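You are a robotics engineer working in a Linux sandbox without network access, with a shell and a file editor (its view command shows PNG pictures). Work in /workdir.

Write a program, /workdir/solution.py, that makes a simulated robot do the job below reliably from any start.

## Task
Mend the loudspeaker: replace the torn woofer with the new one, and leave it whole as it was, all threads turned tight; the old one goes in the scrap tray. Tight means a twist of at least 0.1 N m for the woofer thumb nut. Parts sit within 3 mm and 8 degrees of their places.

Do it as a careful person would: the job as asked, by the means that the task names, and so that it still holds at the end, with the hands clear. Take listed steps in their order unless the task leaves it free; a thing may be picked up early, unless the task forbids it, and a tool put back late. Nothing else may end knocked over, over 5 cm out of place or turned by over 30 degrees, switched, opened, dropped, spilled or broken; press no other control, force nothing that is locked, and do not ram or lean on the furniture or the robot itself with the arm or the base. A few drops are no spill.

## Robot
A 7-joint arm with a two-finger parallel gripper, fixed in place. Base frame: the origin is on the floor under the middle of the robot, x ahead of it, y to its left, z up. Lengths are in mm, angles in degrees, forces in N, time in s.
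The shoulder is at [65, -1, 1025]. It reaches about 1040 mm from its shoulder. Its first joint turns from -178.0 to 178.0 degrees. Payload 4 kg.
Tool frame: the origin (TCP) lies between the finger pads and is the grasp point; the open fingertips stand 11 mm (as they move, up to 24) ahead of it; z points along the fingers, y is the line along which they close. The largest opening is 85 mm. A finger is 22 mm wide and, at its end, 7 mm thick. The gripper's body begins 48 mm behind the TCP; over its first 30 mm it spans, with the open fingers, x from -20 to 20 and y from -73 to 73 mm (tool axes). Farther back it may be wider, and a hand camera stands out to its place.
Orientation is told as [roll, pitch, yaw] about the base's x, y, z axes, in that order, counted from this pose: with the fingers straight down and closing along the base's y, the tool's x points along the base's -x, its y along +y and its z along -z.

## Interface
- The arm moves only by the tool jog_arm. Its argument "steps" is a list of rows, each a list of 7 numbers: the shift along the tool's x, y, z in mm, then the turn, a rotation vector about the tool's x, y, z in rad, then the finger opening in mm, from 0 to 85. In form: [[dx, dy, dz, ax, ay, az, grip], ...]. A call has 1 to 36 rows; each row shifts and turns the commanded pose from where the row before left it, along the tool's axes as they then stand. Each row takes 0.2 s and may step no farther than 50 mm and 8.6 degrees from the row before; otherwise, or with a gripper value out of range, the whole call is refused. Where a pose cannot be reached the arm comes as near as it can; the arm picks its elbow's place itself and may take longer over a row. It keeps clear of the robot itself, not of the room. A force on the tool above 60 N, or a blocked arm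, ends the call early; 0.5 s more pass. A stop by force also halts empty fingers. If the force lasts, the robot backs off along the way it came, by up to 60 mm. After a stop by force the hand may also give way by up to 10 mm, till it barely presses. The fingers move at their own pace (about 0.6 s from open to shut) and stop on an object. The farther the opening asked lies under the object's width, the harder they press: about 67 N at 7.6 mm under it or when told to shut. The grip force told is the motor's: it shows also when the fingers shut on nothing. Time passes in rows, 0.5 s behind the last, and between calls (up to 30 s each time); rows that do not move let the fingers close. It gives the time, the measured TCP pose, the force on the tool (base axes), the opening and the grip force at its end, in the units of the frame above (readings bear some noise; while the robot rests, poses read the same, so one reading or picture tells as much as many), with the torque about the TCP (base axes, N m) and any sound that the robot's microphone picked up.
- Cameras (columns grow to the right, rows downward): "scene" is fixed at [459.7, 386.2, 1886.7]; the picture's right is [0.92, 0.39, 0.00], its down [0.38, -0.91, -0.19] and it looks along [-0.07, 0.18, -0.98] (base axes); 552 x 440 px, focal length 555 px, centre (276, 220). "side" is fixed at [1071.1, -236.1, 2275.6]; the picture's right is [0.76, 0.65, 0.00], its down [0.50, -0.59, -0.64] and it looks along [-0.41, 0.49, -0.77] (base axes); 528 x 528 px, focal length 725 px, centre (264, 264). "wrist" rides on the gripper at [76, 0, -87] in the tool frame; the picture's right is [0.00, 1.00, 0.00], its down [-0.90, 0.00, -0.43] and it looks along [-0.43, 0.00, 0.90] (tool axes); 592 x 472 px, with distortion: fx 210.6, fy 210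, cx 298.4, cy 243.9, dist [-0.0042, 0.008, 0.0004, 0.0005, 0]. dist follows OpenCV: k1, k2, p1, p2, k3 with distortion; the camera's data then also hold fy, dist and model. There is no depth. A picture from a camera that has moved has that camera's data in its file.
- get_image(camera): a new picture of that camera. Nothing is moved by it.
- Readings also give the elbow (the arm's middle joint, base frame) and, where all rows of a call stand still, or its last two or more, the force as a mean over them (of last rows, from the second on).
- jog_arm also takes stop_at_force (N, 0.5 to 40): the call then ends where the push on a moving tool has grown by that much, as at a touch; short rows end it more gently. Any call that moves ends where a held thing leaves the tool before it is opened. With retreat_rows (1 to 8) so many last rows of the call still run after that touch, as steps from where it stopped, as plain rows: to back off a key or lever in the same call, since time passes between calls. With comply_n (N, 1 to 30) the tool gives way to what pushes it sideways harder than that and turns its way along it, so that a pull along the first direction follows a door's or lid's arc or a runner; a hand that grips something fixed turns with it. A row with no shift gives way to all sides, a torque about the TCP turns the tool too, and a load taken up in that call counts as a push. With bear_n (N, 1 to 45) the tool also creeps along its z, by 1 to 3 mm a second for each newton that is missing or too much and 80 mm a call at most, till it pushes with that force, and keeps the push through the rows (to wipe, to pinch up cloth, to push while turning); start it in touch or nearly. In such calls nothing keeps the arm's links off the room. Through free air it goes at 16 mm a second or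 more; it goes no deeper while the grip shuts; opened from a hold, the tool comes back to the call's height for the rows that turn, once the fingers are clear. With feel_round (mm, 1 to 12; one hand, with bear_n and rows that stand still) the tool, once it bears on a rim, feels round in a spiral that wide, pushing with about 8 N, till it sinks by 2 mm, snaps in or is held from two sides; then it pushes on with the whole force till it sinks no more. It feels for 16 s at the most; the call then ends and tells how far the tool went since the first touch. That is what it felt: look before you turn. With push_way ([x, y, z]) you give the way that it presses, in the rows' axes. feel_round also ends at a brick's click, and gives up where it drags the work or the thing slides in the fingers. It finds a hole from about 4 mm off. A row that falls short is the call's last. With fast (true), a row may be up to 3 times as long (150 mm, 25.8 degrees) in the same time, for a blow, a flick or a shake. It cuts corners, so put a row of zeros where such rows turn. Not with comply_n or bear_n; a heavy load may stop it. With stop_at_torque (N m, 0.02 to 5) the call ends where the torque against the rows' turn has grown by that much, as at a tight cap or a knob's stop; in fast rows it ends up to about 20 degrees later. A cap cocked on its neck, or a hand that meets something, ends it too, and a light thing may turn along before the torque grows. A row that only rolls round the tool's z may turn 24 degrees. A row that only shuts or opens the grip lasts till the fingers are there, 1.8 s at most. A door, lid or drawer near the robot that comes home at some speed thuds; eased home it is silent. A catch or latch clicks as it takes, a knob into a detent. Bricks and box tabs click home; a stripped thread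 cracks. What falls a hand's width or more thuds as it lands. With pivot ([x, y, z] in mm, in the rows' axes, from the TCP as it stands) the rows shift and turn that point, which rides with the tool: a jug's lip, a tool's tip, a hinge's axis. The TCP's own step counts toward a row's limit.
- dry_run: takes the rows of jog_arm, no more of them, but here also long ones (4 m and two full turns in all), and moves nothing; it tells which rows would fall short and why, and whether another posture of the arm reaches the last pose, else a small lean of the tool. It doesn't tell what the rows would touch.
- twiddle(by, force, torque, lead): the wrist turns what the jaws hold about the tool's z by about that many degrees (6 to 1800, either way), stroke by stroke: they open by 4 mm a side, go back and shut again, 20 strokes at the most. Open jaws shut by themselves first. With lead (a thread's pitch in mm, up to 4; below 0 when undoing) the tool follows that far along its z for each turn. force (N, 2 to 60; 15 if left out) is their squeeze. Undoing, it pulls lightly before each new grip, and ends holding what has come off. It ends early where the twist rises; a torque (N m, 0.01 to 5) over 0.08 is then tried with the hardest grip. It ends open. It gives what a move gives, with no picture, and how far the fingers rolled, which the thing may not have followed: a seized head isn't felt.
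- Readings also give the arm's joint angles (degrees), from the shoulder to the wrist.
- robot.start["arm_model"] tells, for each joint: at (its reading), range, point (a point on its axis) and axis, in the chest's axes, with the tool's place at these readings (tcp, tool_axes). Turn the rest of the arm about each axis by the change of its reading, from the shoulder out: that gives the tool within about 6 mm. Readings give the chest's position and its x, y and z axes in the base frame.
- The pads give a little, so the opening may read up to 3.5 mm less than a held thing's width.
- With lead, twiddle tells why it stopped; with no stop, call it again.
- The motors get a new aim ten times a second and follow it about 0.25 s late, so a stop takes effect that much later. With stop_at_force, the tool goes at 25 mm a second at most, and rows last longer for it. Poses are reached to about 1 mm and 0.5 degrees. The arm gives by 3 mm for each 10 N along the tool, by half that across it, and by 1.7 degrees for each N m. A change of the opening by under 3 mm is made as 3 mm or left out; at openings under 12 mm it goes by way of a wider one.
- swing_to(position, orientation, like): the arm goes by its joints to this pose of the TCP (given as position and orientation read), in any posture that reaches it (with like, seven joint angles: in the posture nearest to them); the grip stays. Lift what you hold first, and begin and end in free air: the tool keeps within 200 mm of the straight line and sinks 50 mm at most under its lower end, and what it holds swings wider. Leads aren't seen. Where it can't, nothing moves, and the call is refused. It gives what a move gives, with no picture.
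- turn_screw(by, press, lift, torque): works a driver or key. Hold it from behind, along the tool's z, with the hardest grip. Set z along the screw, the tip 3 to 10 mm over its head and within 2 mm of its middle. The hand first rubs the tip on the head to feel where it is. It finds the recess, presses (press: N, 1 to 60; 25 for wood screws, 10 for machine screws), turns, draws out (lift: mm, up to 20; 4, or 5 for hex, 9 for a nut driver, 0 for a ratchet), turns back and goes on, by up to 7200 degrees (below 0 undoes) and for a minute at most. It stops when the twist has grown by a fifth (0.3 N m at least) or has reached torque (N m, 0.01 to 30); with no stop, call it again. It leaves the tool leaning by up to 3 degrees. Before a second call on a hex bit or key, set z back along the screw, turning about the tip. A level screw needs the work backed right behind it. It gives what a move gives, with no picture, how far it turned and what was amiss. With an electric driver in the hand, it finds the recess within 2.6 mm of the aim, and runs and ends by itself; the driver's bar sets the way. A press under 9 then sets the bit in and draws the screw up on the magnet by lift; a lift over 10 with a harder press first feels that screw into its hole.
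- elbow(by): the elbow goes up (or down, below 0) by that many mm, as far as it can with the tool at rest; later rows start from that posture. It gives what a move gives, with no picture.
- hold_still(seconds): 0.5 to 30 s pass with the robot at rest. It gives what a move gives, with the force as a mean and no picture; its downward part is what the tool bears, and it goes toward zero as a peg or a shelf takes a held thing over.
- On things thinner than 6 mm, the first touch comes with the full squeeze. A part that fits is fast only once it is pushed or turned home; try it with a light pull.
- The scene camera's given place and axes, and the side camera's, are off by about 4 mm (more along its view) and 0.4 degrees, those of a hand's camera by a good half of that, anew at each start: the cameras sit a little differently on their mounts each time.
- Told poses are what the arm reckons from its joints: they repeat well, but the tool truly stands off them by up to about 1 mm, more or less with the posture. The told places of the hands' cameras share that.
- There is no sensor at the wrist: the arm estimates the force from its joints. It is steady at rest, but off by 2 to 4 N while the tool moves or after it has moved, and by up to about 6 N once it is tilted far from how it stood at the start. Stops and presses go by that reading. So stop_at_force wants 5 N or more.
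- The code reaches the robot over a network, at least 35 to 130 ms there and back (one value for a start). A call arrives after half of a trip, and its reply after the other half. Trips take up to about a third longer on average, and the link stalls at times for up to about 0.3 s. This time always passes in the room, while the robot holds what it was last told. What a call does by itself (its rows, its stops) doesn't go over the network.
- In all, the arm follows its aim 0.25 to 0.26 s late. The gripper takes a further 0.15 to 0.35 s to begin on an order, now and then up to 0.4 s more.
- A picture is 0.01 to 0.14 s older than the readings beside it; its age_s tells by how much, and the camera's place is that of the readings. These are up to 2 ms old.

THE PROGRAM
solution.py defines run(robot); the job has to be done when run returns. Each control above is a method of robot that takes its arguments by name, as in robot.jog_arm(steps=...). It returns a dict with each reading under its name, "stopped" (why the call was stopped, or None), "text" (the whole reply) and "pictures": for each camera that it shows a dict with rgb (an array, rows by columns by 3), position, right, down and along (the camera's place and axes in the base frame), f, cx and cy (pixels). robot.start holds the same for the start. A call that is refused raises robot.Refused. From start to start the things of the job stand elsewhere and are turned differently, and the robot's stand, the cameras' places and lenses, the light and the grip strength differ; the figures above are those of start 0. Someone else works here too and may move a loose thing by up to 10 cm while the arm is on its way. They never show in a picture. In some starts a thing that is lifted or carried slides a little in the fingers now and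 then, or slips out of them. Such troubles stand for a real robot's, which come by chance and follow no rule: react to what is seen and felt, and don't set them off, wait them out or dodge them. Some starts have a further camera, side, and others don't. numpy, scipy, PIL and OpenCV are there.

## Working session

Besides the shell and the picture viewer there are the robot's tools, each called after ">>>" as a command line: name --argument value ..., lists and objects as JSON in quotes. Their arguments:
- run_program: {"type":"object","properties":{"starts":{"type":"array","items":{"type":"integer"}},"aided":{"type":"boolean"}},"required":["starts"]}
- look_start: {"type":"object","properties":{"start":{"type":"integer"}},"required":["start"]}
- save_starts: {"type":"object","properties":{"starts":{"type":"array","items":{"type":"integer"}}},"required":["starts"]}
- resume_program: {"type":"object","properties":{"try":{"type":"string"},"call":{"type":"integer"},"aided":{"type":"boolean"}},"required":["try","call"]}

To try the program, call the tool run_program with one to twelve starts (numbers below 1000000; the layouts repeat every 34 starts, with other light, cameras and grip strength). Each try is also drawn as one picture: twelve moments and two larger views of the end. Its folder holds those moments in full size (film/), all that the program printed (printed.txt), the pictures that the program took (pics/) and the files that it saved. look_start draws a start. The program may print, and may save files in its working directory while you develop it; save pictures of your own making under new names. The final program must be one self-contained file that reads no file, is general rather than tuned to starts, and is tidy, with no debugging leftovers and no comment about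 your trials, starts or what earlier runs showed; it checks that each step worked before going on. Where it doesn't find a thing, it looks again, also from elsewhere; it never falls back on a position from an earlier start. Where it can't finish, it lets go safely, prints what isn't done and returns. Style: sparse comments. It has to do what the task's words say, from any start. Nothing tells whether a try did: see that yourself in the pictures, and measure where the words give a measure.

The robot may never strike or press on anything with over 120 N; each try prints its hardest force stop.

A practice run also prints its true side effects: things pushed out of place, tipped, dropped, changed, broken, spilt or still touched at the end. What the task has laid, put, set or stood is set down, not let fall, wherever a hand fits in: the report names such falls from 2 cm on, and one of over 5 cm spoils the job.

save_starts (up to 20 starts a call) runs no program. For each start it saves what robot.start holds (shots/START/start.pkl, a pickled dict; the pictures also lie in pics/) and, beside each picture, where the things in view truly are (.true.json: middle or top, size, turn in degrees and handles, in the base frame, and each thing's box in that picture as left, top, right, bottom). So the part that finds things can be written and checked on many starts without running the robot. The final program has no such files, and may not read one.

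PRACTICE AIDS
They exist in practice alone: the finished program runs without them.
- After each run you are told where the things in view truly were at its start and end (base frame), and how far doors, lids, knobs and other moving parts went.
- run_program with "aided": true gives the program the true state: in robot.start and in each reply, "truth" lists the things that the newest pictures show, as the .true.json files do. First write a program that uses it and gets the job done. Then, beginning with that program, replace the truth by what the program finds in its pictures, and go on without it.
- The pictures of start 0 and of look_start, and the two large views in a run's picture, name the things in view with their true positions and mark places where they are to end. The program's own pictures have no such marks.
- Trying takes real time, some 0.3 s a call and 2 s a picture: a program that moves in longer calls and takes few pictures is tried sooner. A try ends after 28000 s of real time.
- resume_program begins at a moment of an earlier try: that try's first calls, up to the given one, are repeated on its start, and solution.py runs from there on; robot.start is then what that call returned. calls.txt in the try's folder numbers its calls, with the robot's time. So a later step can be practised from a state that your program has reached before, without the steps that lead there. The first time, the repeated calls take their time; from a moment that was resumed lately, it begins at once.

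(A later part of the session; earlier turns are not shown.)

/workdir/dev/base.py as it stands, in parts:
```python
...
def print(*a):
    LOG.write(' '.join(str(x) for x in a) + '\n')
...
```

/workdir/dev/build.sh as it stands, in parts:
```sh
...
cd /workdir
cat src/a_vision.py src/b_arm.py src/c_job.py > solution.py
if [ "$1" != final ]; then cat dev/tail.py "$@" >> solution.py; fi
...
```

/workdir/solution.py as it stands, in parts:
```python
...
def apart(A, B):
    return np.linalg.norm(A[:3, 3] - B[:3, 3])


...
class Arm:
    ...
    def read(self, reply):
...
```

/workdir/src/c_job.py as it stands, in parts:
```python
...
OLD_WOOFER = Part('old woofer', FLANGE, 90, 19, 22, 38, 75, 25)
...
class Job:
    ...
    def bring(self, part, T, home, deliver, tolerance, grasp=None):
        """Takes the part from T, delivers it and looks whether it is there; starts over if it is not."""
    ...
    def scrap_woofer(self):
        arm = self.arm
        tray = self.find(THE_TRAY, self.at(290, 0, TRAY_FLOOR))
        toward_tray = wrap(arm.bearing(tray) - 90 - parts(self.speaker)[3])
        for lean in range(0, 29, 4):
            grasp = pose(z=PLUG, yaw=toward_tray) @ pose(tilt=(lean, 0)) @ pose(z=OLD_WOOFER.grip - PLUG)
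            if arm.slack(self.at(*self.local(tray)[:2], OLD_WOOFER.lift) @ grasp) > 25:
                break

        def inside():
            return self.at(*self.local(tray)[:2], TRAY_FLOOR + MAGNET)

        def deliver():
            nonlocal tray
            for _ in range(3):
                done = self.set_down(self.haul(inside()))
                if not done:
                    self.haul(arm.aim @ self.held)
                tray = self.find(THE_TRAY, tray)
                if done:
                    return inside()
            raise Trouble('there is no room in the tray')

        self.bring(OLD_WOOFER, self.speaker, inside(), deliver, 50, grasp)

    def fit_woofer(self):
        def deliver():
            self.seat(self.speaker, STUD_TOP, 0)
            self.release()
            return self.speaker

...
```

View /workdir/runs/024_start2/film.png

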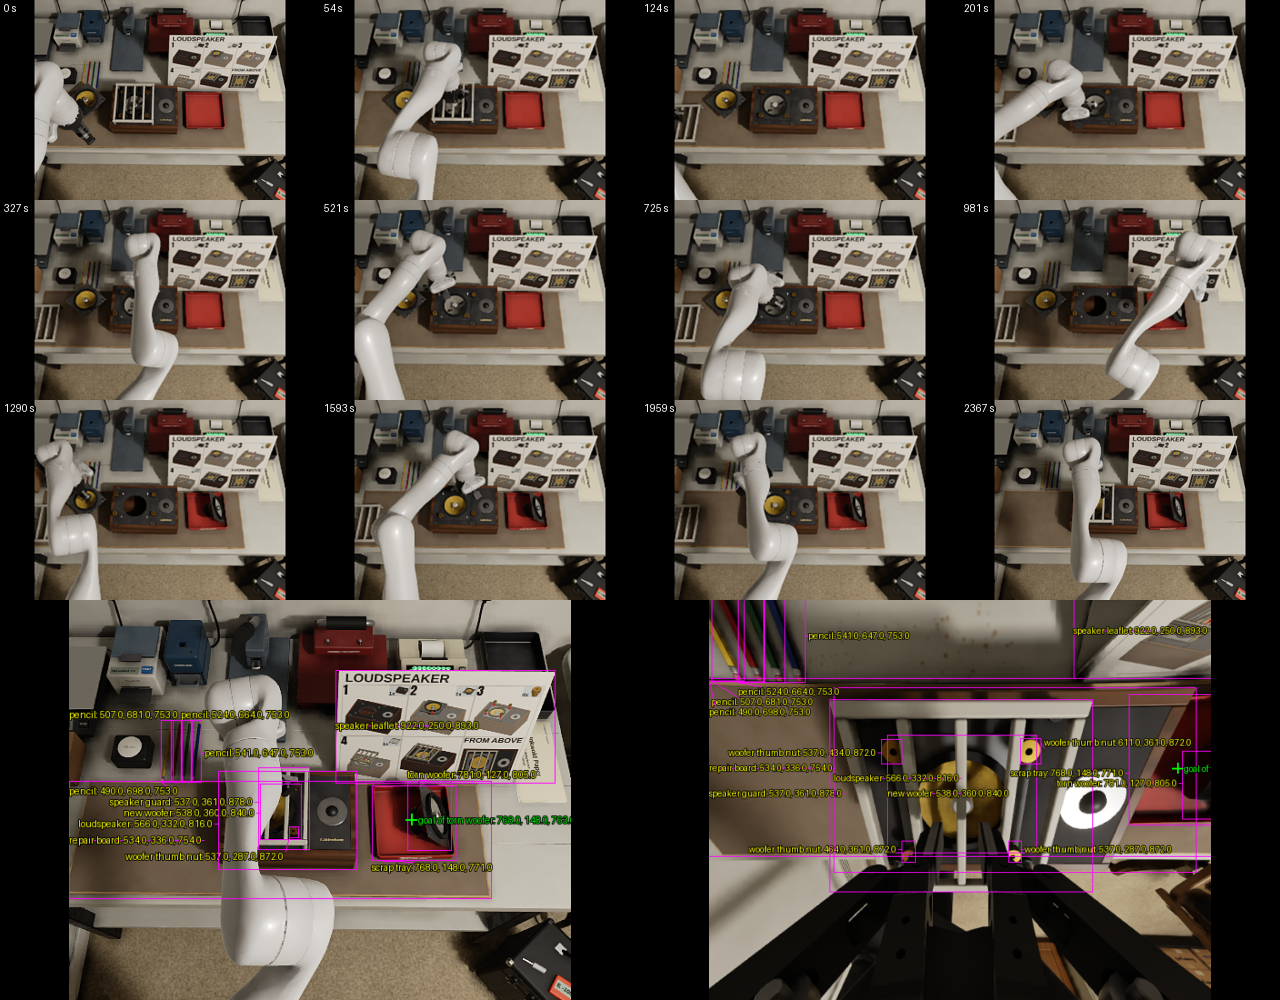

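```bash
cd /workdir && python3 - <<'EOF'
p='src/c_job.py'
s=open(p).read()
def rep(a,b):
    global s
    assert s.count(a)==1,(s.count(a),a)
    s=s.replace(a,b)
rep("""        self.bring(OLD_WOOFER, self.speaker, inside(), deliver, 50, grasp)
""","""        try:
            self.bring(OLD_WOOFER, self.speaker, inside(), deliver, 50, grasp)
        except Trouble:
            if apart(self.seen, inside()) > 65:
                raise
            print('The old woofer lies in the tray, but could not be stood upright there.')
""")
open(p,'w').write(s)
EOF
dev/build.sh && python3 dev/mock.py | tail -2; dev/build.sh final; awk 'length>120' solution.py | wc -l; python3 -m pyflakes solution.py 2>&1 | head; python3 - <<'EOF'
import ast,re
s=open('/workdir/solution.py').read(); t=ast.parse(s)
names=set()
for n in ast.walk(t):
    if isinstance(n,(ast.FunctionDef,ast.ClassDef)): names.add(n.name)
    if isinstance(n,ast.Name) and isinstance(n.ctx,ast.Store): names.add(n.id)
    if isinstance(n,ast.Attribute) and isinstance(n.ctx,ast.Store): names.add(n.attr)
print([n for n in names if len(re.findall(r'\b%s\b'%n,s))<2])
EOF
grep -n "truth\|open(\|pickle\|print(" solution.py; sed -n '/handling things/,/def check_grip/p' solution.py
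```

```text
1144 solution.py
The loudspeaker is mended.
1068 solution.py
0
python3.13: No module named pyflakes
['run']
1005:            print('The old woofer lies in the tray, but could not be stood upright there.')
1063:            print(f'Stopped, {trouble}. Not done:', ', '.join(name for name, _ in steps[i:]))
1066:        print('The loudspeaker is mended.')
    # ------------------------------------------------------------ handling things

    def close_on(self, goal, doubt=0.0):
        arm, part = self.arm, self.part
        self.go(goal @ pose(z=20), part.opening + 3 * doubt)
        arm.trim(0.6)
        if not arm.touch(goal, 12, 4) or apart(arm.hand, goal) < 4:
            arm.fingers(10 if part is THE_NUT else 0)
            if abs(arm.gap - part.width) < 3 + doubt:
                arm.holding, self.held = arm.gap, between(arm.hand, self.seen)
                return
            arm.fingers(part.opening)
        arm.move(goal @ pose(z=34))
        raise Trouble(f'the {part.name} could not be gripped')

    def take(self, grasp):
        arm = self.arm
        if self.on_stud(self.seen):
            return self.undo()
        self.seen = self.facing(self.seen)
        propped = self.part is THE_GUARD and slant(self.seen) > 8
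        self.close_on(self.seen @ grasp @ pose(z=8 * propped))
        self.held[0, 3] = 0
        start = arm.aim
        if arm.touch(shifted(start, z=20), 40, 2.5):
            arm.move(start)
            self.release()
            raise Trouble(f'the {self.part.name} is stuck')

    def retrieve(self):
        """Takes a nut, whichever way up, from beside a stud or the cabinet and puts it where there is room."""
        middle = self.local(self.seen @ pose(z=11))
        away = (middle - self.local(self.nearest_stud(self.seen)))[:2]
        if self.on_bench(self.seen):
            beyond = np.abs(middle[:2] - CABINET_MIDDLE) - CABINET_HALF
            away = np.sign(middle[:2] - CABINET_MIDDLE) * (beyond == beyond.max())
            middle[:2] += away * max(16 - beyond.max(), 0)
        self.seen = self.at(*middle - (0, 0, 9), np.degrees(np.arctan2(-away[0], away[1])))
        grasps = [self.seen @ pose(z=9, tilt=(lean, 0)) @ pose(z=19) for lean in range(-15, 35, 5)]
        self.close_on(next((T for T in grasps if self.arm.slack(T) > 15), grasps[-1]), 3)
        self.set_down(self.haul(self.at(*SPARE_PLACE)))

    def stand_up(self, skip):
        """Takes a part that lies on its side or head and sets it down upright, or else handier."""
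        arm, part, T = self.arm, self.part, self.seen
        middle, reach = (15, 19) if part is THE_NUT else (PLUG, 15)
        tilt, outward = slant(T), arm.bearing(self.home) - 90
        heading = np.degrees(np.arctan2(-T[0, 2], T[1, 2])) if tilt < 160 else outward - 100
        centre = pose(*apply(T, [0, 0, middle]), heading)
        self.seen = centre @ pose(tilt=(-tilt, 0)) @ pose(z=-middle)
        grasps = [centre @ pose(tilt=(-lean, 0)) @ pose(z=reach + lean / 10, yaw=flip)
                  for lean, flip in ((32, 0), (22, 0), (12, 0), (0, 0), (0, 180))[skip:]]
        places = [pose(*self.home[:3, 3], outward + a) for a in (55, -55, 30, -30, 75, -75, 0)]
        if part is THE_NUT:
            places += [pose(*self.at(*SPARE_PLACE, 9)[:3, 3], outward + a) @ pose(tilt=(-90, 0)) @ pose(z=-middle)
                       for a in (-100, 100, -120, 120, -70, 70, 0)]
        plans = ((grasp, place) for grasp in grasps if arm.reaches(grasp @ pose(z=34))
                 for place in places if arm.reaches(place @ between(self.seen, grasp)))
        grasp, place = next(plans, (None, None))
        if grasp is None:
            raise Trouble(f'the {part.name} cannot be stood up')
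        self.go(grasp @ pose(z=34), part.opening)
        self.close_on(grasp)
        top = SPEAKER_TOP + part.lift + 30
        self.carry(at_height(arm.aim @ self.held, top), at_height(place, top))
        self.set_down(place)

    def check_grip(self):
```

```bash
cd /workdir && rm -rf src_v5 && cp -r src src_v5 && cp solution.py final_v5.py && md5sum solution.py
```

```text
db6bbe16725c85ed563b0b5fec27e8c6  solution.py
```

>>> run_program --starts '[1020,1023,1026,1028,1031,1034,1036,1038,1040,1045,1050,1053]'

```text
start 1020: the program ran to its end; ended at 1619 s after 620 calls; force stops 0; side effects: none; picture: runs/025_start1020/film.png
truly, at the start (base frame, mm): new woofer middle [-6.0, 606.0, 790.0], turned 73.0 degrees; woofer thumb nut middle [173.0, 637.0, 872.0], turned 0.0 degrees; woofer thumb nut middle [277.0, 533.0, 872.0], turned 0.0 degrees; woofer thumb nut middle [277.0, 637.0, 872.0], turned 0.0 degrees; speaker guard middle [225.0, 585.0, 878.0], turned 0.0 degrees; torn woofer middle [225.0, 585.0, 840.0], turned 0.0 degrees; scrap tray top [530.0, 600.0, 763.0], turned 0.0 degrees
truly, at the end (base frame, mm): new woofer middle [225.0, 584.0, 840.0], turned 90.0 degrees; woofer thumb nut middle [173.0, 533.0, 872.0], turned -83.0 degrees; woofer thumb nut middle [173.0, 637.0, 872.0], turned -12.0 degrees; woofer thumb nut middle [277.0, 533.0, 872.0], turned -93.0 degrees; woofer thumb nut middle [277.0, 637.0, 872.0], turned -2.0 degrees; speaker guard middle [225.0, 585.0, 878.0], turned 0.0 degrees; torn woofer middle [531.0, 601.0, 794.0], turned 0.0 degrees; scrap tray top [530.0, 600.0, 763.0], turned 0.0 degrees; loudspeaker middle [265.0, 585.0, 816.0], turned 0.0 degrees; repair board middle [240.0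, 565.0, 754.0], turned 0.0 degrees; pencil middle [25.0, 790.0, 753.0], turned 0.0 degrees; scrap tray middle [530.0, 600.0, 771.0], turned 0.0 degrees; pencil middle [1.0, 790.0, 753.0], turned 0.0 degrees; heavy stapler lever middle [165.0, 987.0, 954.0], turned to -0.0 degrees (shut 0.0, open 32.0); pencil middle [-23.0, 790.0, 753.0], turned 0.0 degrees; pencil middle [-47.0, 790.0, 753.0], turned 0.0 degrees
truly, parts that move: heavy stapler lever turns from 0 (shut) to 32 (open) degrees: -0 at the start, -0 to -0 on the way, -0 at the end; label printer print key slides from 0 (shut) to 3 (open) mm: -0 at the start, -0 to -0 on the way, -0 at the end; postal scale tare key slides from 0 (shut) to 3 (open) mm: -0 at the start, -0 to -0 on the way, -0 at the end; postal scale power key slides from 0 (shut) to 3 (open) mm: -0 at the start, -0 to -0 on the way, -0 at the end; hole punch lever turns from 0 (shut) to 34 (open) degrees: -0 at the start, -0 to -0 on the way, -0 at the end; adding machine plus key slides from 0 (shut) to 3 (open) mm: -0 at the start, -0 to -0 on the way, -0 at the end; adding machine six key slides from 0 (shut) to 3 (open) mm: -0 at the start, -0 to -0 on the way, -0 at the end; adding machine minus key slides from 0 (shut) to 3 (open) mm: -0 at the start, -0 to -0 on the way, -0 at the end
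The loudspeaker is mended.

start 1023: the program ran to its end; ended at 1566 s after 577 calls; force stops 0; side effects: none; picture: runs/025_start1023/film.png
truly, at the start (base frame, mm): new woofer middle [90.0, 561.0, 790.0], turned 9.0 degrees; woofer thumb nut middle [223.0, 433.0, 872.0], turned 0.0 degrees; woofer thumb nut middle [223.0, 537.0, 872.0], turned 0.0 degrees; woofer thumb nut middle [327.0, 433.0, 872.0], turned 0.0 degrees; woofer thumb nut middle [327.0, 537.0, 872.0], turned 0.0 degrees; speaker guard middle [275.0, 485.0, 878.0], turned 0.0 degrees; torn woofer middle [275.0, 485.0, 840.0], turned 0.0 degrees; scrap tray top [580.0, 500.0, 763.0], turned 0.0 degrees
truly, at the end (base frame, mm): new woofer middle [275.0, 485.0, 840.0], turned 0.0 degrees; woofer thumb nut middle [223.0, 433.0, 872.0], turned -88.0 degrees; woofer thumb nut middle [223.0, 537.0, 872.0], turned 1.0 degrees; woofer thumb nut middle [327.0, 433.0, 872.0], turned -99.0 degrees; woofer thumb nut middle [327.0, 537.0, 872.0], turned -20.0 degrees; speaker guard middle [275.0, 485.0, 878.0], turned 0.0 degrees; torn woofer middle [580.0, 504.0, 794.0], turned 0.0 degrees; scrap tray top [580.0, 500.0, 763.0], turned 0.0 degrees; loudspeaker middle [315.0, 485.0, 816.0], turned 0.0 degrees; repair board middle [290.0, 465.0, 754.0], turned 0.0 degrees; pencil middle [75.0, 690.0, 753.0], turned 0.0 degrees; scrap tray middle [580.0, 500.0, 771.0], turned 0.0 degrees; pencil middle [51.0, 690.0, 753.0], turned 0.0 degrees; heavy stapler lever middle [215.0, 887.0, 954.0], turned to -0.0 degrees (shut 0.0, open 32.0); pencil middle [27.0, 690.0, 753.0], turned 0.0 degrees; pencil middle [3.0, 690.0, 753.0], turned 0.0 degrees
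truly, parts that move: heavy stapler lever turns from 0 (shut) to 32 (open) degrees: -0 at the start, -0 to -0 on the way, -0 at the end; label printer print key slides from 0 (shut) to 3 (open) mm: -0 at the start, -0 to -0 on the way, -0 at the end; postal scale tare key slides from 0 (shut) to 3 (open) mm: -0 at the start, -0 to -0 on the way, -0 at the end; hole punch lever turns from 0 (shut) to 34 (open) degrees: -0 at the start, -0 to -0 on the way, -0 at the end; hole punch chad tray slides from 0 (shut) to 120 (open) mm: 0 at the start, 0 to 0 on the way, 0 at the end
The loudspeaker is mended.

start 1026: the program ran to its end; ended at 1529 s after 576 calls; force stops 0; side effects: none; picture: runs/025_start1026/film.png
truly, at the start (base frame, mm): new woofer middle [10.0, 597.0, 790.0], turned -101.0 degrees; woofer thumb nut middle [173.0, 483.0, 872.0], turned 0.0 degrees; woofer thumb nut middle [173.0, 587.0, 872.0], turned 0.0 degrees; woofer thumb nut middle [277.0, 483.0, 872.0], turned 0.0 degrees; woofer thumb nut middle [277.0, 587.0, 872.0], turned 0.0 degrees; speaker guard middle [225.0, 535.0, 878.0], turned 0.0 degrees; torn woofer middle [225.0, 535.0, 840.0], turned 0.0 degrees; scrap tray top [530.0, 550.0, 763.0], turned 0.0 degrees; loudspeaker middle [265.0, 535.0, 816.0], turned 0.0 degrees; repair board middle [240.0, 515.0, 754.0], turned 0.0 degrees
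truly, at the end (base frame, mm): new woofer middle [226.0, 535.0, 840.0], turned -90.0 degrees; woofer thumb nut middle [173.0, 484.0, 872.0], turned -91.0 degrees; woofer thumb nut middle [173.0, 588.0, 872.0], turned -26.0 degrees; woofer thumb nut middle [277.0, 484.0, 872.0], turned -99.0 degrees; woofer thumb nut middle [277.0, 588.0, 872.0], turned -13.0 degrees; speaker guard middle [225.0, 536.0, 878.0], turned 0.0 degrees; torn woofer middle [529.0, 551.0, 794.0], turned 0.0 degrees; scrap tray top [530.0, 550.0, 763.0], turned 0.0 degrees; loudspeaker middle [265.0, 536.0, 816.0], turned 0.0 degrees; repair board middle [240.0, 515.0, 754.0], turned 0.0 degrees; pencil middle [25.0, 740.0, 753.0], turned 0.0 degrees; scrap tray middle [530.0, 550.0, 771.0], turned 0.0 degrees; pencil middle [1.0, 740.0, 753.0], turned 0.0 degrees; heavy stapler lever middle [165.0, 937.0, 954.0], turned to -0.0 degrees (shut 0.0, open 32.0); pencil middle [-23.0, 740.0, 753.0], turned 0.0 degrees; pencil middle [-47.0, 740.0, 753.0], turned 0.0 degrees
truly, parts that move: heavy stapler lever turns from 0 (shut) to 32 (open) degrees: -0 at the start, -0 to -0 on the way, -0 at the end; label printer print key slides from 0 (shut) to 3 (open) mm: -0 at the start, -0 to -0 on the way, -0 at the end; postal scale tare key slides from 0 (shut) to 3 (open) mm: -0 at the start, -0 to -0 on the way, -0 at the end; postal scale power key slides from 0 (shut) to 3 (open) mm: -0 at the start, -0 to -0 on the way, -0 at the end; hole punch lever turns from 0 (shut) to 34 (open) degrees: -0 at the start, -0 to -0 on the way, -0 at the end; hole punch chad tray slides from 0 (shut) to 120 (open) mm: 0 at the start, 0 to 0 on the way, 0 at the end
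The loudspeaker is mended.

start 1028: the program ran to its end; ended at 1451 s after 572 calls; force stops 0; side effects: none; picture: runs/025_start1028/film.png
truly, at the start (base frame, mm): new woofer middle [317.0, 500.0, 790.0], turned -59.0 degrees; woofer thumb nut middle [393.0, 290.0, 872.0], turned -45.0 degrees; woofer thumb nut middle [467.0, 363.0, 872.0], turned -45.0 degrees; woofer thumb nut middle [467.0, 216.0, 872.0], turned -45.0 degrees; woofer thumb nut middle [540.0, 290.0, 872.0], turned -45.0 degrees; speaker guard middle [467.0, 290.0, 878.0], turned -45.0 degrees; torn woofer middle [467.0, 290.0, 840.0], turned -45.0 degrees; scrap tray top [693.0, 85.0, 763.0], turned -45.0 degrees
truly, at the end (base frame, mm): new woofer middle [466.0, 290.0, 840.0], turned -45.0 degrees; woofer thumb nut middle [392.0, 290.0, 872.0], turned -154.0 degrees; woofer thumb nut middle [466.0, 364.0, 872.0], turned -54.0 degrees; woofer thumb nut middle [466.0, 217.0, 872.0], turned -150.0 degrees; woofer thumb nut middle [539.0, 290.0, 872.0], turned -55.0 degrees; speaker guard middle [466.0, 290.0, 878.0], turned -45.0 degrees; torn woofer middle [694.0, 87.0, 794.0], turned -45.0 degrees; scrap tray top [693.0, 85.0, 763.0], turned -45.0 degrees; loudspeaker middle [494.0, 262.0, 816.0], turned -45.0 degrees; repair board middle [463.0, 265.0, 754.0], turned -45.0 degrees; pencil middle [470.0, 576.0, 753.0], turned -45.0 degrees; scrap tray middle [693.0, 85.0, 771.0], turned -45.0 degrees; pencil middle [453.0, 593.0, 753.0], turned -45.0 degrees; heavy stapler lever middle [708.0, 616.0, 954.0], turned to -0.0 degrees (shut 0.0, open 32.0); pencil middle [436.0, 610.0, 753.0], turned -45.0 degrees; pencil middle [419.0, 627.0, 753.0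], turned -45.0 degrees
truly, parts that move: heavy stapler lever turns from 0 (shut) to 32 (open) degrees: -0 at the start, -0 to -0 on the way, -0 at the end; label printer print key slides from 0 (shut) to 3 (open) mm: -0 at the start, -0 to -0 on the way, -0 at the end; postal scale tare key slides from 0 (shut) to 3 (open) mm: -0 at the start, -0 to -0 on the way, -0 at the end; hole punch lever turns from 0 (shut) to 34 (open) degrees: -0 at the start, -0 to -0 on the way, -0 at the end; adding machine four key slides from 0 (shut) to 3 (open) mm: -0 at the start, -0 to -0 on the way, -0 at the end; adding machine seven key slides from 0 (shut) to 3 (open) mm: -0 at the start, -0 to -0 on the way, -0 at the end; adding machine eight key slides from 0 (shut) to 3 (open) mm: -0 at the start, -0 to -0 on the way, -0 at the end
The loudspeaker is mended.

start 1031: the program ran to its end; ended at 1587 s after 577 calls; force stops 0; side effects: none; picture: runs/025_start1031/film.png
truly, at the start (base frame, mm): new woofer middle [409.0, 509.0, 790.0], turned 90.0 degrees; woofer thumb nut middle [499.0, 325.0, 872.0], turned -45.0 degrees; woofer thumb nut middle [573.0, 399.0, 872.0], turned -45.0 degrees; woofer thumb nut middle [573.0, 252.0, 872.0], turned -45.0 degrees; woofer thumb nut middle [646.0, 325.0, 872.0], turned -45.0 degrees; speaker guard middle [573.0, 325.0, 878.0], turned -45.0 degrees; torn woofer middle [573.0, 325.0, 840.0], turned -45.0 degrees; scrap tray top [799.0, 120.0, 763.0], turned -45.0 degrees; loudspeaker middle [601.0, 297.0, 816.0], turned -45.0 degrees
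truly, at the end (base frame, mm): new woofer middle [573.0, 327.0, 840.0], turned 45.0 degrees; woofer thumb nut middle [499.0, 325.0, 872.0], turned 166.0 degrees; woofer thumb nut middle [572.0, 399.0, 872.0], turned -124.0 degrees; woofer thumb nut middle [573.0, 252.0, 872.0], turned 164.0 degrees; woofer thumb nut middle [646.0, 326.0, 872.0], turned -161.0 degrees; speaker guard middle [573.0, 326.0, 878.0], turned -45.0 degrees; torn woofer middle [798.0, 124.0, 794.0], turned -45.0 degrees; loudspeaker middle [601.0, 298.0, 816.0], turned -45.0 degrees; repair board middle [569.0, 301.0, 754.0], turned -45.0 degrees; pencil middle [576.0, 612.0, 753.0], turned -45.0 degrees; scrap tray middle [799.0, 121.0, 771.0], turned -45.0 degrees; pencil middle [559.0, 629.0, 753.0], turned -45.0 degrees; heavy stapler lever middle [814.0, 652.0, 954.0], turned to -0.0 degrees (shut 0.0, open 32.0); pencil middle [542.0, 646.0, 753.0], turned -45.0 degrees; pencil middle [525.0, 663.0, 753.0], turned -45.0 degrees; speaker leaflet middle [957.0, 215.0, 893.0], turned -45.0 degrees
truly, parts that move: heavy stapler lever turns from 0 (shut) to 32 (open) degrees: -0 at the start, -0 to -0 on the way, -0 at the end; label printer print key slides from 0 (shut) to 3 (open) mm: -0 at the start, -0 to -0 on the way, -0 at the end; hole punch lever turns from 0 (shut) to 34 (open) degrees: -0 at the start, -0 to -0 on the way, -0 at the end; adding machine one key slides from 0 (shut) to 3 (open) mm: -0 at the start, -0 to -0 on the way, -0 at the end; adding machine two key slides from 0 (shut) to 3 (open) mm: -0 at the start, -0 to -0 on the way, -0 at the end; adding machine three key slides from 0 (shut) to 3 (open) mm: -0 at the start, -0 to -0 on the way, -0 at the end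; adding machine four key slides from 0 (shut) to 3 (open) mm: -0 at the start, -0 to -0 on the way, -0 at the end; adding machine plus key slides from 0 (shut) to 3 (open) mm: -0 at the start, -0 to -0 on the way, -0 at the end
The loudspeaker is mended.

start 1034: the program ran to its end; ended at 1570 s after 578 calls; force stops 0; side effects: none; picture: runs/025_start1034/film.png
truly, at the start (base frame, mm): new woofer middle [450.0, 492.0, 790.0], turned -115.0 degrees; woofer thumb nut middle [464.0, 290.0, 872.0], turned -45.0 degrees; woofer thumb nut middle [537.0, 364.0, 872.0], turned -45.0 degrees; woofer thumb nut middle [537.0, 216.0, 872.0], turned -45.0 degrees; woofer thumb nut middle [611.0, 290.0, 872.0], turned -45.0 degrees; speaker guard middle [537.0, 290.0, 878.0], turned -45.0 degrees; torn woofer middle [537.0, 290.0, 840.0], turned -45.0 degrees; scrap tray top [764.0, 85.0, 763.0], turned -45.0 degrees; loudspeaker middle [566.0, 262.0, 816.0], turned -45.0 degrees; repair board middle [534.0, 265.0, 754.0], turned -45.0 degrees
truly, at the end (base frame, mm): new woofer middle [537.0, 290.0, 840.0], turned -135.0 degrees; woofer thumb nut middle [463.0, 290.0, 872.0], turned -155.0 degrees; woofer thumb nut middle [537.0, 364.0, 872.0], turned -132.0 degrees; woofer thumb nut middle [537.0, 217.0, 872.0], turned -173.0 degrees; woofer thumb nut middle [610.0, 290.0, 872.0], turned -129.0 degrees; speaker guard middle [537.0, 290.0, 878.0], turned -45.0 degrees; torn woofer middle [762.0, 86.0, 794.0], turned -47.0 degrees; scrap tray top [764.0, 85.0, 763.0], turned -45.0 degrees; loudspeaker middle [565.0, 262.0, 816.0], turned -45.0 degrees; repair board middle [534.0, 265.0, 754.0], turned -45.0 degrees; pencil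 middle [541.0, 576.0, 753.0], turned -45.0 degrees; scrap tray middle [764.0, 85.0, 771.0], turned -45.0 degrees; pencil middle [524.0, 593.0, 753.0], turned -45.0 degrees; heavy stapler lever middle [779.0, 617.0, 954.0], turned to -0.0 degrees (shut 0.0, open 32.0); pencil middle [507.0, 610.0, 753.0], turned -45.0 degrees; pencil middle [490.0, 627.0, 753.0], turned -45.0 degrees
truly, parts that move: heavy stapler lever turns from 0 (shut) to 32 (open) degrees: -0 at the start, -0 to -0 on the way, -0 at the end; label printer print key slides from 0 (shut) to 3 (open) mm: -0 at the start, -0 to -0 on the way, -0 at the end; postal scale tare key slides from 0 (shut) to 3 (open) mm: -0 at the start, -0 to -0 on the way, -0 at the end; postal scale power key slides from 0 (shut) to 3 (open) mm: -0 at the start, -0 to -0 on the way, -0 at the end; hole punch lever turns from 0 (shut) to 34 (open) degrees: -0 at the start, -0 to -0 on the way, -0 at the end; adding machine four key slides from 0 (shut) to 3 (open) mm: -0 at the start, -0 to -0 on the way, -0 at the end; adding machine five key slides from 0 (shut) to 3 (open) mm: -0 at the start, -0 to -0 on the way, -0 at the end; adding machine six key slides from 0 (shut) to 3 (open) mm: -0 at the start, -0 to -0 on the way, -0 at the end
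The loudspeaker is mended.

start 1036: the program ran to its end; ended at 1645 s after 619 calls; force stops 0; side effects: none; picture: runs/025_start1036/film.png
truly, at the start (base frame, mm): new woofer middle [256.0, 355.0, 790.0], turned 117.0 degrees; woofer thumb nut middle [358.0, 255.0, 872.0], turned -45.0 degrees; woofer thumb nut middle [431.0, 328.0, 872.0], turned -45.0 degrees; woofer thumb nut middle [431.0, 181.0, 872.0], turned -45.0 degrees; woofer thumb nut middle [505.0, 255.0, 872.0], turned -45.0 degrees; speaker guard middle [431.0, 255.0, 878.0], turned -45.0 degrees; torn woofer middle [431.0, 255.0, 840.0], turned -45.0 degrees; scrap tray top [658.0, 50.0, 763.0], turned -45.0 degrees; loudspeaker middle [460.0, 226.0, 816.0], turned -45.0 degrees; repair board middle [428.0, 230.0, 754.0], turned -45.0 degrees
truly, at the end (base frame, mm): new woofer middle [432.0, 256.0, 840.0], turned 135.0 degrees; woofer thumb nut middle [359.0, 256.0, 872.0], turned 142.0 degrees; woofer thumb nut middle [432.0, 330.0, 872.0], turned 165.0 degrees; woofer thumb nut middle [432.0, 183.0, 872.0], turned 148.0 degrees; woofer thumb nut middle [506.0, 256.0, 872.0], turned 158.0 degrees; speaker guard middle [432.0, 256.0, 878.0], turned -45.0 degrees; torn woofer middle [657.0, 51.0, 794.0], turned -45.0 degrees; scrap tray top [658.0, 50.0, 763.0], turned -45.0 degrees; loudspeaker middle [460.0, 228.0, 816.0], turned -45.0 degrees; repair board middle [428.0, 230.0, 754.0], turned -45.0 degrees; pencil middle [435.0, 541.0, 753.0], turned -45.0 degrees; scrap tray middle [658.0, 50.0, 771.0], turned -45.0 degrees; pencil middle [418.0, 558.0, 753.0], turned -45.0 degrees; heavy stapler lever middle [673.0, 581.0, 954.0], turned to -0.0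 degrees (shut 0.0, open 32.0); pencil middle [401.0, 575.0, 753.0], turned -45.0 degrees; pencil middle [384.0, 592.0, 753.0], turned -45.0 degrees
truly, parts that move: heavy stapler lever turns from 0 (shut) to 32 (open) degrees: -0 at the start, -0 to -0 on the way, -0 at the end; label printer print key slides from 0 (shut) to 3 (open) mm: -0 at the start, -0 to -0 on the way, -0 at the end; postal scale tare key slides from 0 (shut) to 3 (open) mm: -0 at the start, -0 to -0 on the way, -0 at the end; postal scale power key slides from 0 (shut) to 3 (open) mm: -0 at the start, -0 to -0 on the way, -0 at the end; hole punch lever turns from 0 (shut) to 34 (open) degrees: -0 at the start, -0 to -0 on the way, -0 at the end; adding machine one key slides from 0 (shut) to 3 (open) mm: -0 at the start, -0 to -0 on the way, -0 at the end; adding machine two key slides from 0 (shut) to 3 (open) mm: -0 at the start, -0 to -0 on the way, -0 at the end; adding machine three key slides from 0 (shut) to 3 (open) mm: -0 at the start, -0 to -0 on the way, -0 at the end
The loudspeaker is mended.

start 1038: the program ran to its end; ended at 1579 s after 575 calls; force stops 0; side effects: none; picture: runs/025_start1038/film.png
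truly, at the start (base frame, mm): new woofer middle [327.0, 395.0, 790.0], turned 66.0 degrees; woofer thumb nut middle [428.0, 255.0, 872.0], turned -45.0 degrees; woofer thumb nut middle [502.0, 328.0, 872.0], turned -45.0 degrees; woofer thumb nut middle [502.0, 181.0, 872.0], turned -45.0 degrees; woofer thumb nut middle [576.0, 255.0, 872.0], turned -45.0 degrees; speaker guard middle [502.0, 255.0, 878.0], turned -45.0 degrees; torn woofer middle [502.0, 255.0, 840.0], turned -45.0 degrees; scrap tray top [728.0, 50.0, 763.0], turned -45.0 degrees; loudspeaker middle [530.0, 226.0, 816.0], turned -45.0 degrees
truly, at the end (base frame, mm): new woofer middle [499.0, 257.0, 840.0], turned 45.0 degrees; woofer thumb nut middle [426.0, 257.0, 872.0], turned -151.0 degrees; woofer thumb nut middle [499.0, 330.0, 872.0], turned -140.0 degrees; woofer thumb nut middle [499.0, 183.0, 872.0], turned -133.0 degrees; woofer thumb nut middle [573.0, 257.0, 872.0], turned -132.0 degrees; speaker guard middle [499.0, 257.0, 878.0], turned -45.0 degrees; torn woofer middle [730.0, 53.0, 794.0], turned -45.0 degrees; scrap tray top [727.0, 50.0, 763.0], turned -45.0 degrees; loudspeaker middle [527.0, 228.0, 816.0], turned -45.0 degrees; repair board middle [497.0, 231.0, 754.0], turned -45.0 degrees; pencil middle [506.0, 541.0, 753.0], turned -45.0 degrees; scrap tray middle [727.0, 50.0, 771.0], turned -45.0 degrees; pencil middle [489.0, 558.0, 753.0], turned -45.0 degrees; pencil middle [472.0, 575.0, 753.0], turned -45.0 degrees; heavy stapler lever middle [744.0, 581.0, 954.0], turned to -0.0 degrees (shut 0.0, open 32.0); pencil middle [455.0, 592.0, 753.0], turned -45.0 degrees
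truly, parts that move: heavy stapler lever turns from 0 (shut) to 32 (open) degrees: -0 at the start, -0 to -0 on the way, -0 at the end; label printer print key slides from 0 (shut) to 3 (open) mm: -0 at the start, -0 to -0 on the way, -0 at the end; postal scale tare key slides from 0 (shut) to 3 (open) mm: -0 at the start, -0 to -0 on the way, -0 at the end; postal scale power key slides from 0 (shut) to 3 (open) mm: -0 at the start, -0 to -0 on the way, -0 at the end; hole punch lever turns from 0 (shut) to 34 (open) degrees: -0 at the start, -0 to -0 on the way, -0 at the end; adding machine power key slides from 0 (shut) to 3 (open) mm: -0 at the start, -0 to -0 on the way, -0 at the end; hole punch chad tray slides from 0 (shut) to 120 (open) mm: 0 at the start, 0 to 0 on the way, 0 at the end
The loudspeaker is mended.

start 1040: the program ran to its end; ended at 1646 s after 580 calls; force stops 0; side effects: none; picture: runs/025_start1040/film.png
truly, at the start (base frame, mm): new woofer middle [27.0, 548.0, 790.0], turned 38.0 degrees; woofer thumb nut middle [223.0, 483.0, 872.0], turned 0.0 degrees; woofer thumb nut middle [223.0, 587.0, 872.0], turned 0.0 degrees; woofer thumb nut middle [327.0, 483.0, 872.0], turned 0.0 degrees; woofer thumb nut middle [327.0, 587.0, 872.0], turned 0.0 degrees; speaker guard middle [275.0, 535.0, 878.0], turned 0.0 degrees; torn woofer middle [275.0, 535.0, 840.0], turned 0.0 degrees; scrap tray top [580.0, 550.0, 763.0], turned 0.0 degrees; loudspeaker middle [315.0, 535.0, 816.0], turned 0.0 degrees
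truly, at the end (base frame, mm): new woofer middle [276.0, 534.0, 840.0], turned 0.0 degrees; woofer thumb nut middle [224.0, 483.0, 872.0], turned -104.0 degrees; woofer thumb nut middle [224.0, 587.0, 872.0], turned -21.0 degrees; woofer thumb nut middle [328.0, 482.0, 872.0], turned -103.0 degrees; woofer thumb nut middle [328.0, 586.0, 872.0], turned -7.0 degrees; speaker guard middle [276.0, 534.0, 878.0], turned 0.0 degrees; torn woofer middle [580.0, 551.0, 794.0], turned 0.0 degrees; scrap tray top [580.0, 550.0, 763.0], turned 0.0 degrees; loudspeaker middle [316.0, 534.0, 816.0], turned 0.0 degrees; repair board middle [290.0, 515.0, 754.0], turned 0.0 degrees; pencil middle [75.0, 740.0, 753.0], turned 0.0 degrees; scrap tray middle [580.0, 550.0, 771.0], turned 0.0 degrees; pencil middle [51.0, 740.0, 753.0], turned 0.0 degrees; heavy stapler lever middle [215.0, 937.0, 954.0], turned to -0.0 degrees (shut 0.0, open 32.0); pencil middle [27.0, 740.0, 753.0], turned 0.0 degrees; pencil middle [3.0, 740.0, 753.0], turned 0.0 degrees
truly, parts that move: heavy stapler lever turns from 0 (shut) to 32 (open) degrees: -0 at the start, -0 to -0 on the way, -0 at the end; label printer print key slides from 0 (shut) to 3 (open) mm: -0 at the start, -0 to -0 on the way, -0 at the end; postal scale tare key slides from 0 (shut) to 3 (open) mm: -0 at the start, -0 to -0 on the way, -0 at the end; postal scale power key slides from 0 (shut) to 3 (open) mm: -0 at the start, -0 to -0 on the way, -0 at the end; hole punch lever turns from 0 (shut) to 34 (open) degrees: -0 at the start, -0 to -0 on the way, -0 at the end; adding machine minus key slides from 0 (shut) to 3 (open) mm: -0 at the start, -0 to -0 on the way, -0 at the end; adding machine nine key slides from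 0 (shut) to 3 (open) mm: -0 at the start, -0 to -0 on the way, -0 at the end; adding machine clear key slides from 0 (shut) to 3 (open) mm: -0 at the start, -0 to -0 on the way, -0 at the end
The loudspeaker is mended.

start 1045: the program ran to its end; ended at 1491 s after 575 calls; force stops 0; side effects: none; picture: runs/025_start1045/film.png
truly, at the start (base frame, mm): new woofer middle [293.0, 354.0, 790.0], turned 97.0 degrees; woofer thumb nut middle [428.0, 255.0, 872.0], turned -45.0 degrees; woofer thumb nut middle [502.0, 328.0, 872.0], turned -45.0 degrees; woofer thumb nut middle [502.0, 181.0, 872.0], turned -45.0 degrees; woofer thumb nut middle [576.0, 255.0, 872.0], turned -45.0 degrees; speaker guard middle [502.0, 255.0, 878.0], turned -45.0 degrees; torn woofer middle [502.0, 255.0, 840.0], turned -45.0 degrees; scrap tray top [728.0, 50.0, 763.0], turned -45.0 degrees
truly, at the end (base frame, mm): new woofer middle [501.0, 254.0, 840.0], turned 135.0 degrees; woofer thumb nut middle [428.0, 254.0, 872.0], turned -146.0 degrees; woofer thumb nut middle [501.0, 328.0, 872.0], turned -123.0 degrees; woofer thumb nut middle [501.0, 180.0, 872.0], turned -167.0 degrees; woofer thumb nut middle [575.0, 254.0, 872.0], turned -65.0 degrees; speaker guard middle [501.0, 254.0, 878.0], turned -45.0 degrees; torn woofer middle [728.0, 50.0, 794.0], turned -45.0 degrees; scrap tray top [728.0, 49.0, 763.0], turned -45.0 degrees; loudspeaker middle [530.0, 226.0, 816.0], turned -45.0 degrees; repair board middle [498.0, 230.0, 754.0], turned -45.0 degrees; pencil middle [506.0, 541.0, 753.0], turned -45.0 degrees; scrap tray middle [728.0, 49.0, 771.0], turned -45.0 degrees; pencil middle [489.0, 558.0, 753.0], turned -45.0 degrees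; heavy stapler lever middle [744.0, 581.0, 954.0], turned to -0.0 degrees (shut 0.0, open 32.0); pencil middle [472.0, 575.0, 753.0], turned -45.0 degrees; pencil middle [455.0, 592.0, 753.0], turned -45.0 degrees
truly, parts that move: heavy stapler lever turns from 0 (shut) to 32 (open) degrees: -0 at the start, -0 to -0 on the way, -0 at the end; label printer print key slides from 0 (shut) to 3 (open) mm: -0 at the start, -0 to -0 on the way, -0 at the end; postal scale tare key slides from 0 (shut) to 3 (open) mm: -0 at the start, -0 to -0 on the way, -0 at the end; postal scale power key slides from 0 (shut) to 3 (open) mm: -0 at the start, -0 to -0 on the way, -0 at the end; hole punch lever turns from 0 (shut) to 34 (open) degrees: -0 at the start, -0 to -0 on the way, -0 at the end; adding machine power key slides from 0 (shut) to 3 (open) mm: -0 at the start, -0 to -0 on the way, -0 at the end; hole punch chad tray slides from 0 (shut) to 120 (open) mm: 0 at the start, 0 to 0 on the way, 0 at the end
The loudspeaker is mended.

start 1050: the program ran to its end; ended at 1533 s after 565 calls; force stops 0; side effects: none; picture: runs/025_start1050/film.png
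truly, at the start (base frame, mm): new woofer middle [487.0, 535.0, 790.0], turned -42.0 degrees; woofer thumb nut middle [499.0, 325.0, 872.0], turned -45.0 degrees; woofer thumb nut middle [573.0, 399.0, 872.0], turned -45.0 degrees; woofer thumb nut middle [573.0, 252.0, 872.0], turned -45.0 degrees; woofer thumb nut middle [646.0, 325.0, 872.0], turned -45.0 degrees; speaker guard middle [573.0, 325.0, 878.0], turned -45.0 degrees; torn woofer middle [573.0, 325.0, 840.0], turned -45.0 degrees; scrap tray top [799.0, 120.0, 763.0], turned -45.0 degrees
truly, at the end (base frame, mm): new woofer middle [574.0, 326.0, 840.0], turned -45.0 degrees; woofer thumb nut middle [500.0, 326.0, 872.0], turned -137.0 degrees; woofer thumb nut middle [574.0, 400.0, 872.0], turned -48.0 degrees; woofer thumb nut middle [574.0, 253.0, 872.0], turned -67.0 degrees; woofer thumb nut middle [647.0, 326.0, 872.0], turned -49.0 degrees; speaker guard middle [574.0, 326.0, 878.0], turned -45.0 degrees; torn woofer middle [800.0, 122.0, 794.0], turned -45.0 degrees; scrap tray top [799.0, 121.0, 763.0], turned -45.0 degrees; loudspeaker middle [602.0, 298.0, 816.0], turned -45.0 degrees; repair board middle [570.0, 301.0, 754.0], turned -45.0 degrees; pencil middle [576.0, 612.0, 753.0], turned -45.0 degrees; scrap tray middle [799.0, 121.0, 771.0], turned -45.0 degrees; pencil middle [559.0, 629.0, 753.0], turned -45.0 degrees; heavy stapler lever middle [814.0, 652.0, 954.0], turned to -0.0 degrees (shut 0.0, open 32.0); pencil middle [542.0, 646.0, 753.0], turned -45.0 degrees; pencil middle [525.0, 663.0, 753.0], turned -45.0 degrees
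truly, parts that move: heavy stapler lever turns from 0 (shut) to 32 (open) degrees: -0 at the start, -0 to -0 on the way, -0 at the end; label printer print key slides from 0 (shut) to 3 (open) mm: -0 at the start, -0 to -0 on the way, -0 at the end; postal scale tare key slides from 0 (shut) to 3 (open) mm: -0 at the start, -0 to -0 on the way, -0 at the end; postal scale power key slides from 0 (shut) to 3 (open) mm: -0 at the start, -0 to -0 on the way, -0 at the end; hole punch lever turns from 0 (shut) to 34 (open) degrees: -0 at the start, -0 to -0 on the way, -0 at the end; adding machine seven key slides from 0 (shut) to 3 (open) mm: -0 at the start, -0 to -0 on the way, -0 at the end; adding machine eight key slides from 0 (shut) to 3 (open) mm: -0 at the start, -0 to -0 on the way, -0 at the end; adding machine nine key slides from 0 (shut) to 3 (open) mm: -0 at the start, -0 to -0 on the way, -0 at the end
The loudspeaker is mended.

start 1053: the program ran to its end; ended at 1561 s after 577 calls; force stops 0; side effects: none; picture: runs/025_start1053/film.png
truly, at the start (base frame, mm): new woofer middle [38.0, 527.0, 790.0], turned -108.0 degrees; woofer thumb nut middle [223.0, 483.0, 872.0], turned 0.0 degrees; woofer thumb nut middle [223.0, 587.0, 872.0], turned 0.0 degrees; woofer thumb nut middle [327.0, 483.0, 872.0], turned 0.0 degrees; woofer thumb nut middle [327.0, 587.0, 872.0], turned 0.0 degrees; speaker guard middle [275.0, 535.0, 878.0], turned 0.0 degrees; torn woofer middle [275.0, 535.0, 840.0], turned 0.0 degrees; scrap tray top [580.0, 550.0, 763.0], turned 0.0 degrees; loudspeaker middle [315.0, 535.0, 816.0], turned 0.0 degrees
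truly, at the end (base frame, mm): new woofer middle [275.0, 535.0, 840.0], turned -90.0 degrees; woofer thumb nut middle [222.0, 483.0, 872.0], turned -131.0 degrees; woofer thumb nut middle [223.0, 587.0, 872.0], turned -11.0 degrees; woofer thumb nut middle [326.0, 483.0, 872.0], turned -100.0 degrees; woofer thumb nut middle [327.0, 587.0, 872.0], turned -12.0 degrees; speaker guard middle [275.0, 535.0, 878.0], turned 0.0 degrees; torn woofer middle [580.0, 552.0, 794.0], turned 0.0 degrees; scrap tray top [580.0, 550.0, 763.0], turned 0.0 degrees; loudspeaker middle [315.0, 535.0, 816.0], turned 0.0 degrees; repair board middle [290.0, 515.0, 754.0], turned 0.0 degrees; pencil middle [75.0, 740.0, 753.0], turned 0.0 degrees; scrap tray middle [580.0, 550.0, 771.0], turned 0.0 degrees; pencil middle [51.0, 740.0, 753.0], turned 0.0 degrees; heavy stapler lever middle [215.0, 937.0, 954.0], turned to -0.0 degrees (shut 0.0, open 32.0); pencil middle [27.0, 740.0, 753.0], turned 0.0 degrees; pencil middle [3.0, 740.0, 753.0], turned 0.0 degrees
truly, parts that move: heavy stapler lever turns from 0 (shut) to 32 (open) degrees: -0 at the start, -0 to -0 on the way, -0 at the end; label printer print key slides from 0 (shut) to 3 (open) mm: -0 at the start, -0 to -0 on the way, -0 at the end; postal scale tare key slides from 0 (shut) to 3 (open) mm: -0 at the start, -0 to -0 on the way, -0 at the end; postal scale power key slides from 0 (shut) to 3 (open) mm: -0 at the start, -0 to -0 on the way, -0 at the end; hole punch lever turns from 0 (shut) to 34 (open) degrees: -0 at the start, -0 to -0 on the way, -0 at the end; adding machine plus key slides from 0 (shut) to 3 (open) mm: -0 at the start, -0 to -0 on the way, -0 at the end; adding machine six key slides from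 0 (shut) to 3 (open) mm: -0 at the start, -0 to -0 on the way, -0 at the end; adding machine minus key slides from 0 (shut) to 3 (open) mm: -0 at the start, -0 to -0 on the way, -0 at the end
The loudspeaker is mended.
```

View /workdir/runs/025_start1038/film.png

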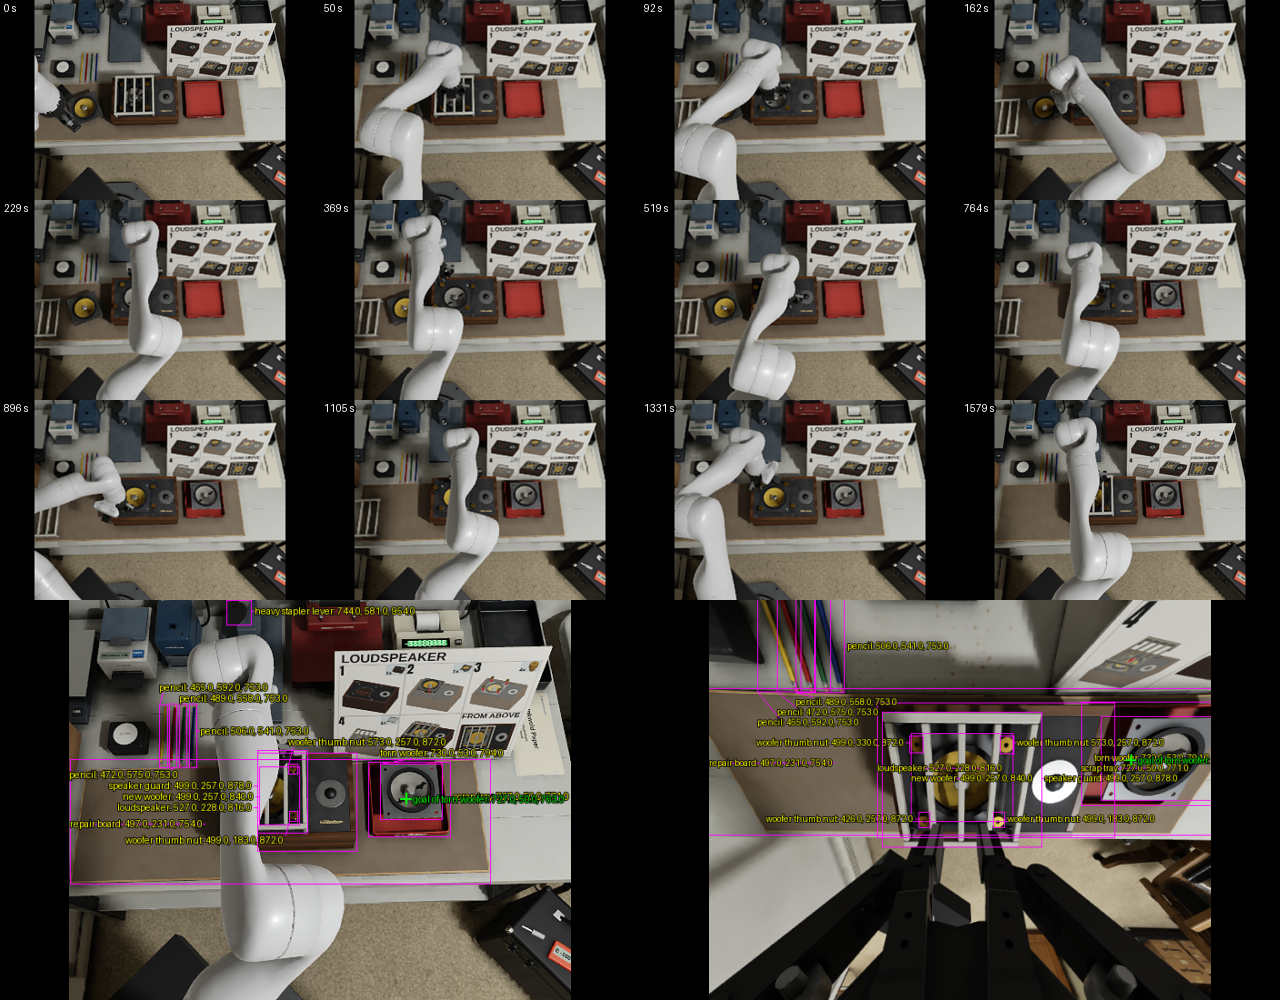

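```bash
cd /workdir; ls runs/025_start1020 runs/025_start1020/film; tail -22 runs/025_start1020/calls.txt | cut -c1-200; for d in runs/025_start*; do echo $d $(grep -c twiddle $d/calls.txt) $(grep -c dry_run $d/calls.txt) $(grep -c get_image $d/calls.txt); done
```

```text
runs/025_start1020:
calls.txt
film
film.png
pics
printed.txt
solution.py

runs/025_start1020/film:
00_0s.png
01_53s.png
02_95s.png
03_172s.png
04_247s.png
05_402s.png
06_559s.png
07_812s.png
08_956s.png
09_1177s.png
10_1381s.png
11_1619s.png
599 1586.3 s jog_arm
600 1588.1 s jog_arm
601 1589.9 s jog_arm
602 1591.5 s jog_arm
603 1592.9 s jog_arm
604 1595.3 s jog_arm
605 1596.8 s jog_arm
606 1600.4 s jog_arm
607 1601.5 s hold_still
608 1601.6 s get_image
609 1602.7 s jog_arm
610 1603.7 s jog_arm
611 1606.7 s jog_arm
612 1608.8 s jog_arm
613 1611.1 s jog_arm
614 1612.7 s jog_arm
615 1613.9 s jog_arm
616 1614.7 s jog_arm
617 1615.7 s jog_arm
618 1616.8 s hold_still
619 1616.9 s get_image
620 1618.7 s jog_arm
runs/025_start1020 8 2 65
runs/025_start1023 8 0 58
runs/025_start1026 8 0 60
runs/025_start1028 8 0 58
runs/025_start1031 8 0 58
runs/025_start1034 8 0 58
runs/025_start1036 8 0 63
runs/025_start1038 8 0 58
runs/025_start1040 13 0 58
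runs/025_start1045 8 0 58
runs/025_start1050 8 0 58
runs/025_start1053 10 0 58
```

```bash
cd /workdir && grep -lis "crack" runs/02[0-4]_start*/log.txt runs/01[6-9]_start*/log.txt | wc -l; cat runs/02[34]_start*/log.txt | grep -o "heard[^]']*" | sed -E 's/[0-9.]+/N/g' | sort | uniq -c | sort -rn | head; for s in 1023 1020 1036 1026; do echo $s $(grep -E "get_image|dry_run|twiddle" runs/025_start$s/calls.txt | awk '{printf "%s%s ", substr($4,1,1)=="g"?"":substr($4,1,1), $1}'); done; ls runs/025_start1020/pics | head -8; ls runs/025_start1020/pics | wc -l
```

```text
0
     24 heard: pop
     21 heard: thud
     12 heard: snap
1023 4 7 10 13 17 22 27 43 48 53 58 61 66 99 104 109 141 146 151 183 188 193 225 230 233 238 255 258 263 268 273 278 283 293 296 304 309 314 323 t353 t354 359 364 369 378 t409 t410 415 420 425 435 t467 t468 473 478 483 494 t529 t530 535 540 545 550 555 564 576
1020 4 7 10 13 17 22 27 42 47 52 57 60 65 97 102 107 140 145 150 183 188 193 d194 d195 213 218 223 228 242 247 252 284 289 292 297 313 316 321 326 331 336 341 350 353 361 366 371 380 t409 t410 415 420 425 435 t464 t465 470 475 480 488 t517 t518 523 528 533 542 t571 t572 577 582 587 592 597 608 619
1036 4 7 10 13 17 22 27 43 48 53 58 61 66 99 104 109 144 149 154 188 193 198 230 235 240 245 261 266 271 276 281 286 291 300 303 313 318 323 332 t363 t364 369 374 379 388 t421 t422 427 432 437 446 t475 t476 481 486 491 501 t536 t537 542 547 552 557 562 571 588 591 594 598 607 618
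1026 3 4 8 11 14 17 21 26 31 46 51 56 61 64 69 101 106 111 143 148 153 185 190 195 229 234 237 242 258 261 266 271 276 281 286 295 298 306 311 316 325 t362 t363 368 373 378 387 t417 t418 423 428 433 442 t471 t472 477 482 487 496 t527 t528 533 538 543 548 553 562 574
000_scene.json
000_scene.png
000_side.json
000_side.png
000_wrist.json
000_wrist.png
005_wrist.json
005_wrist.png
136
```

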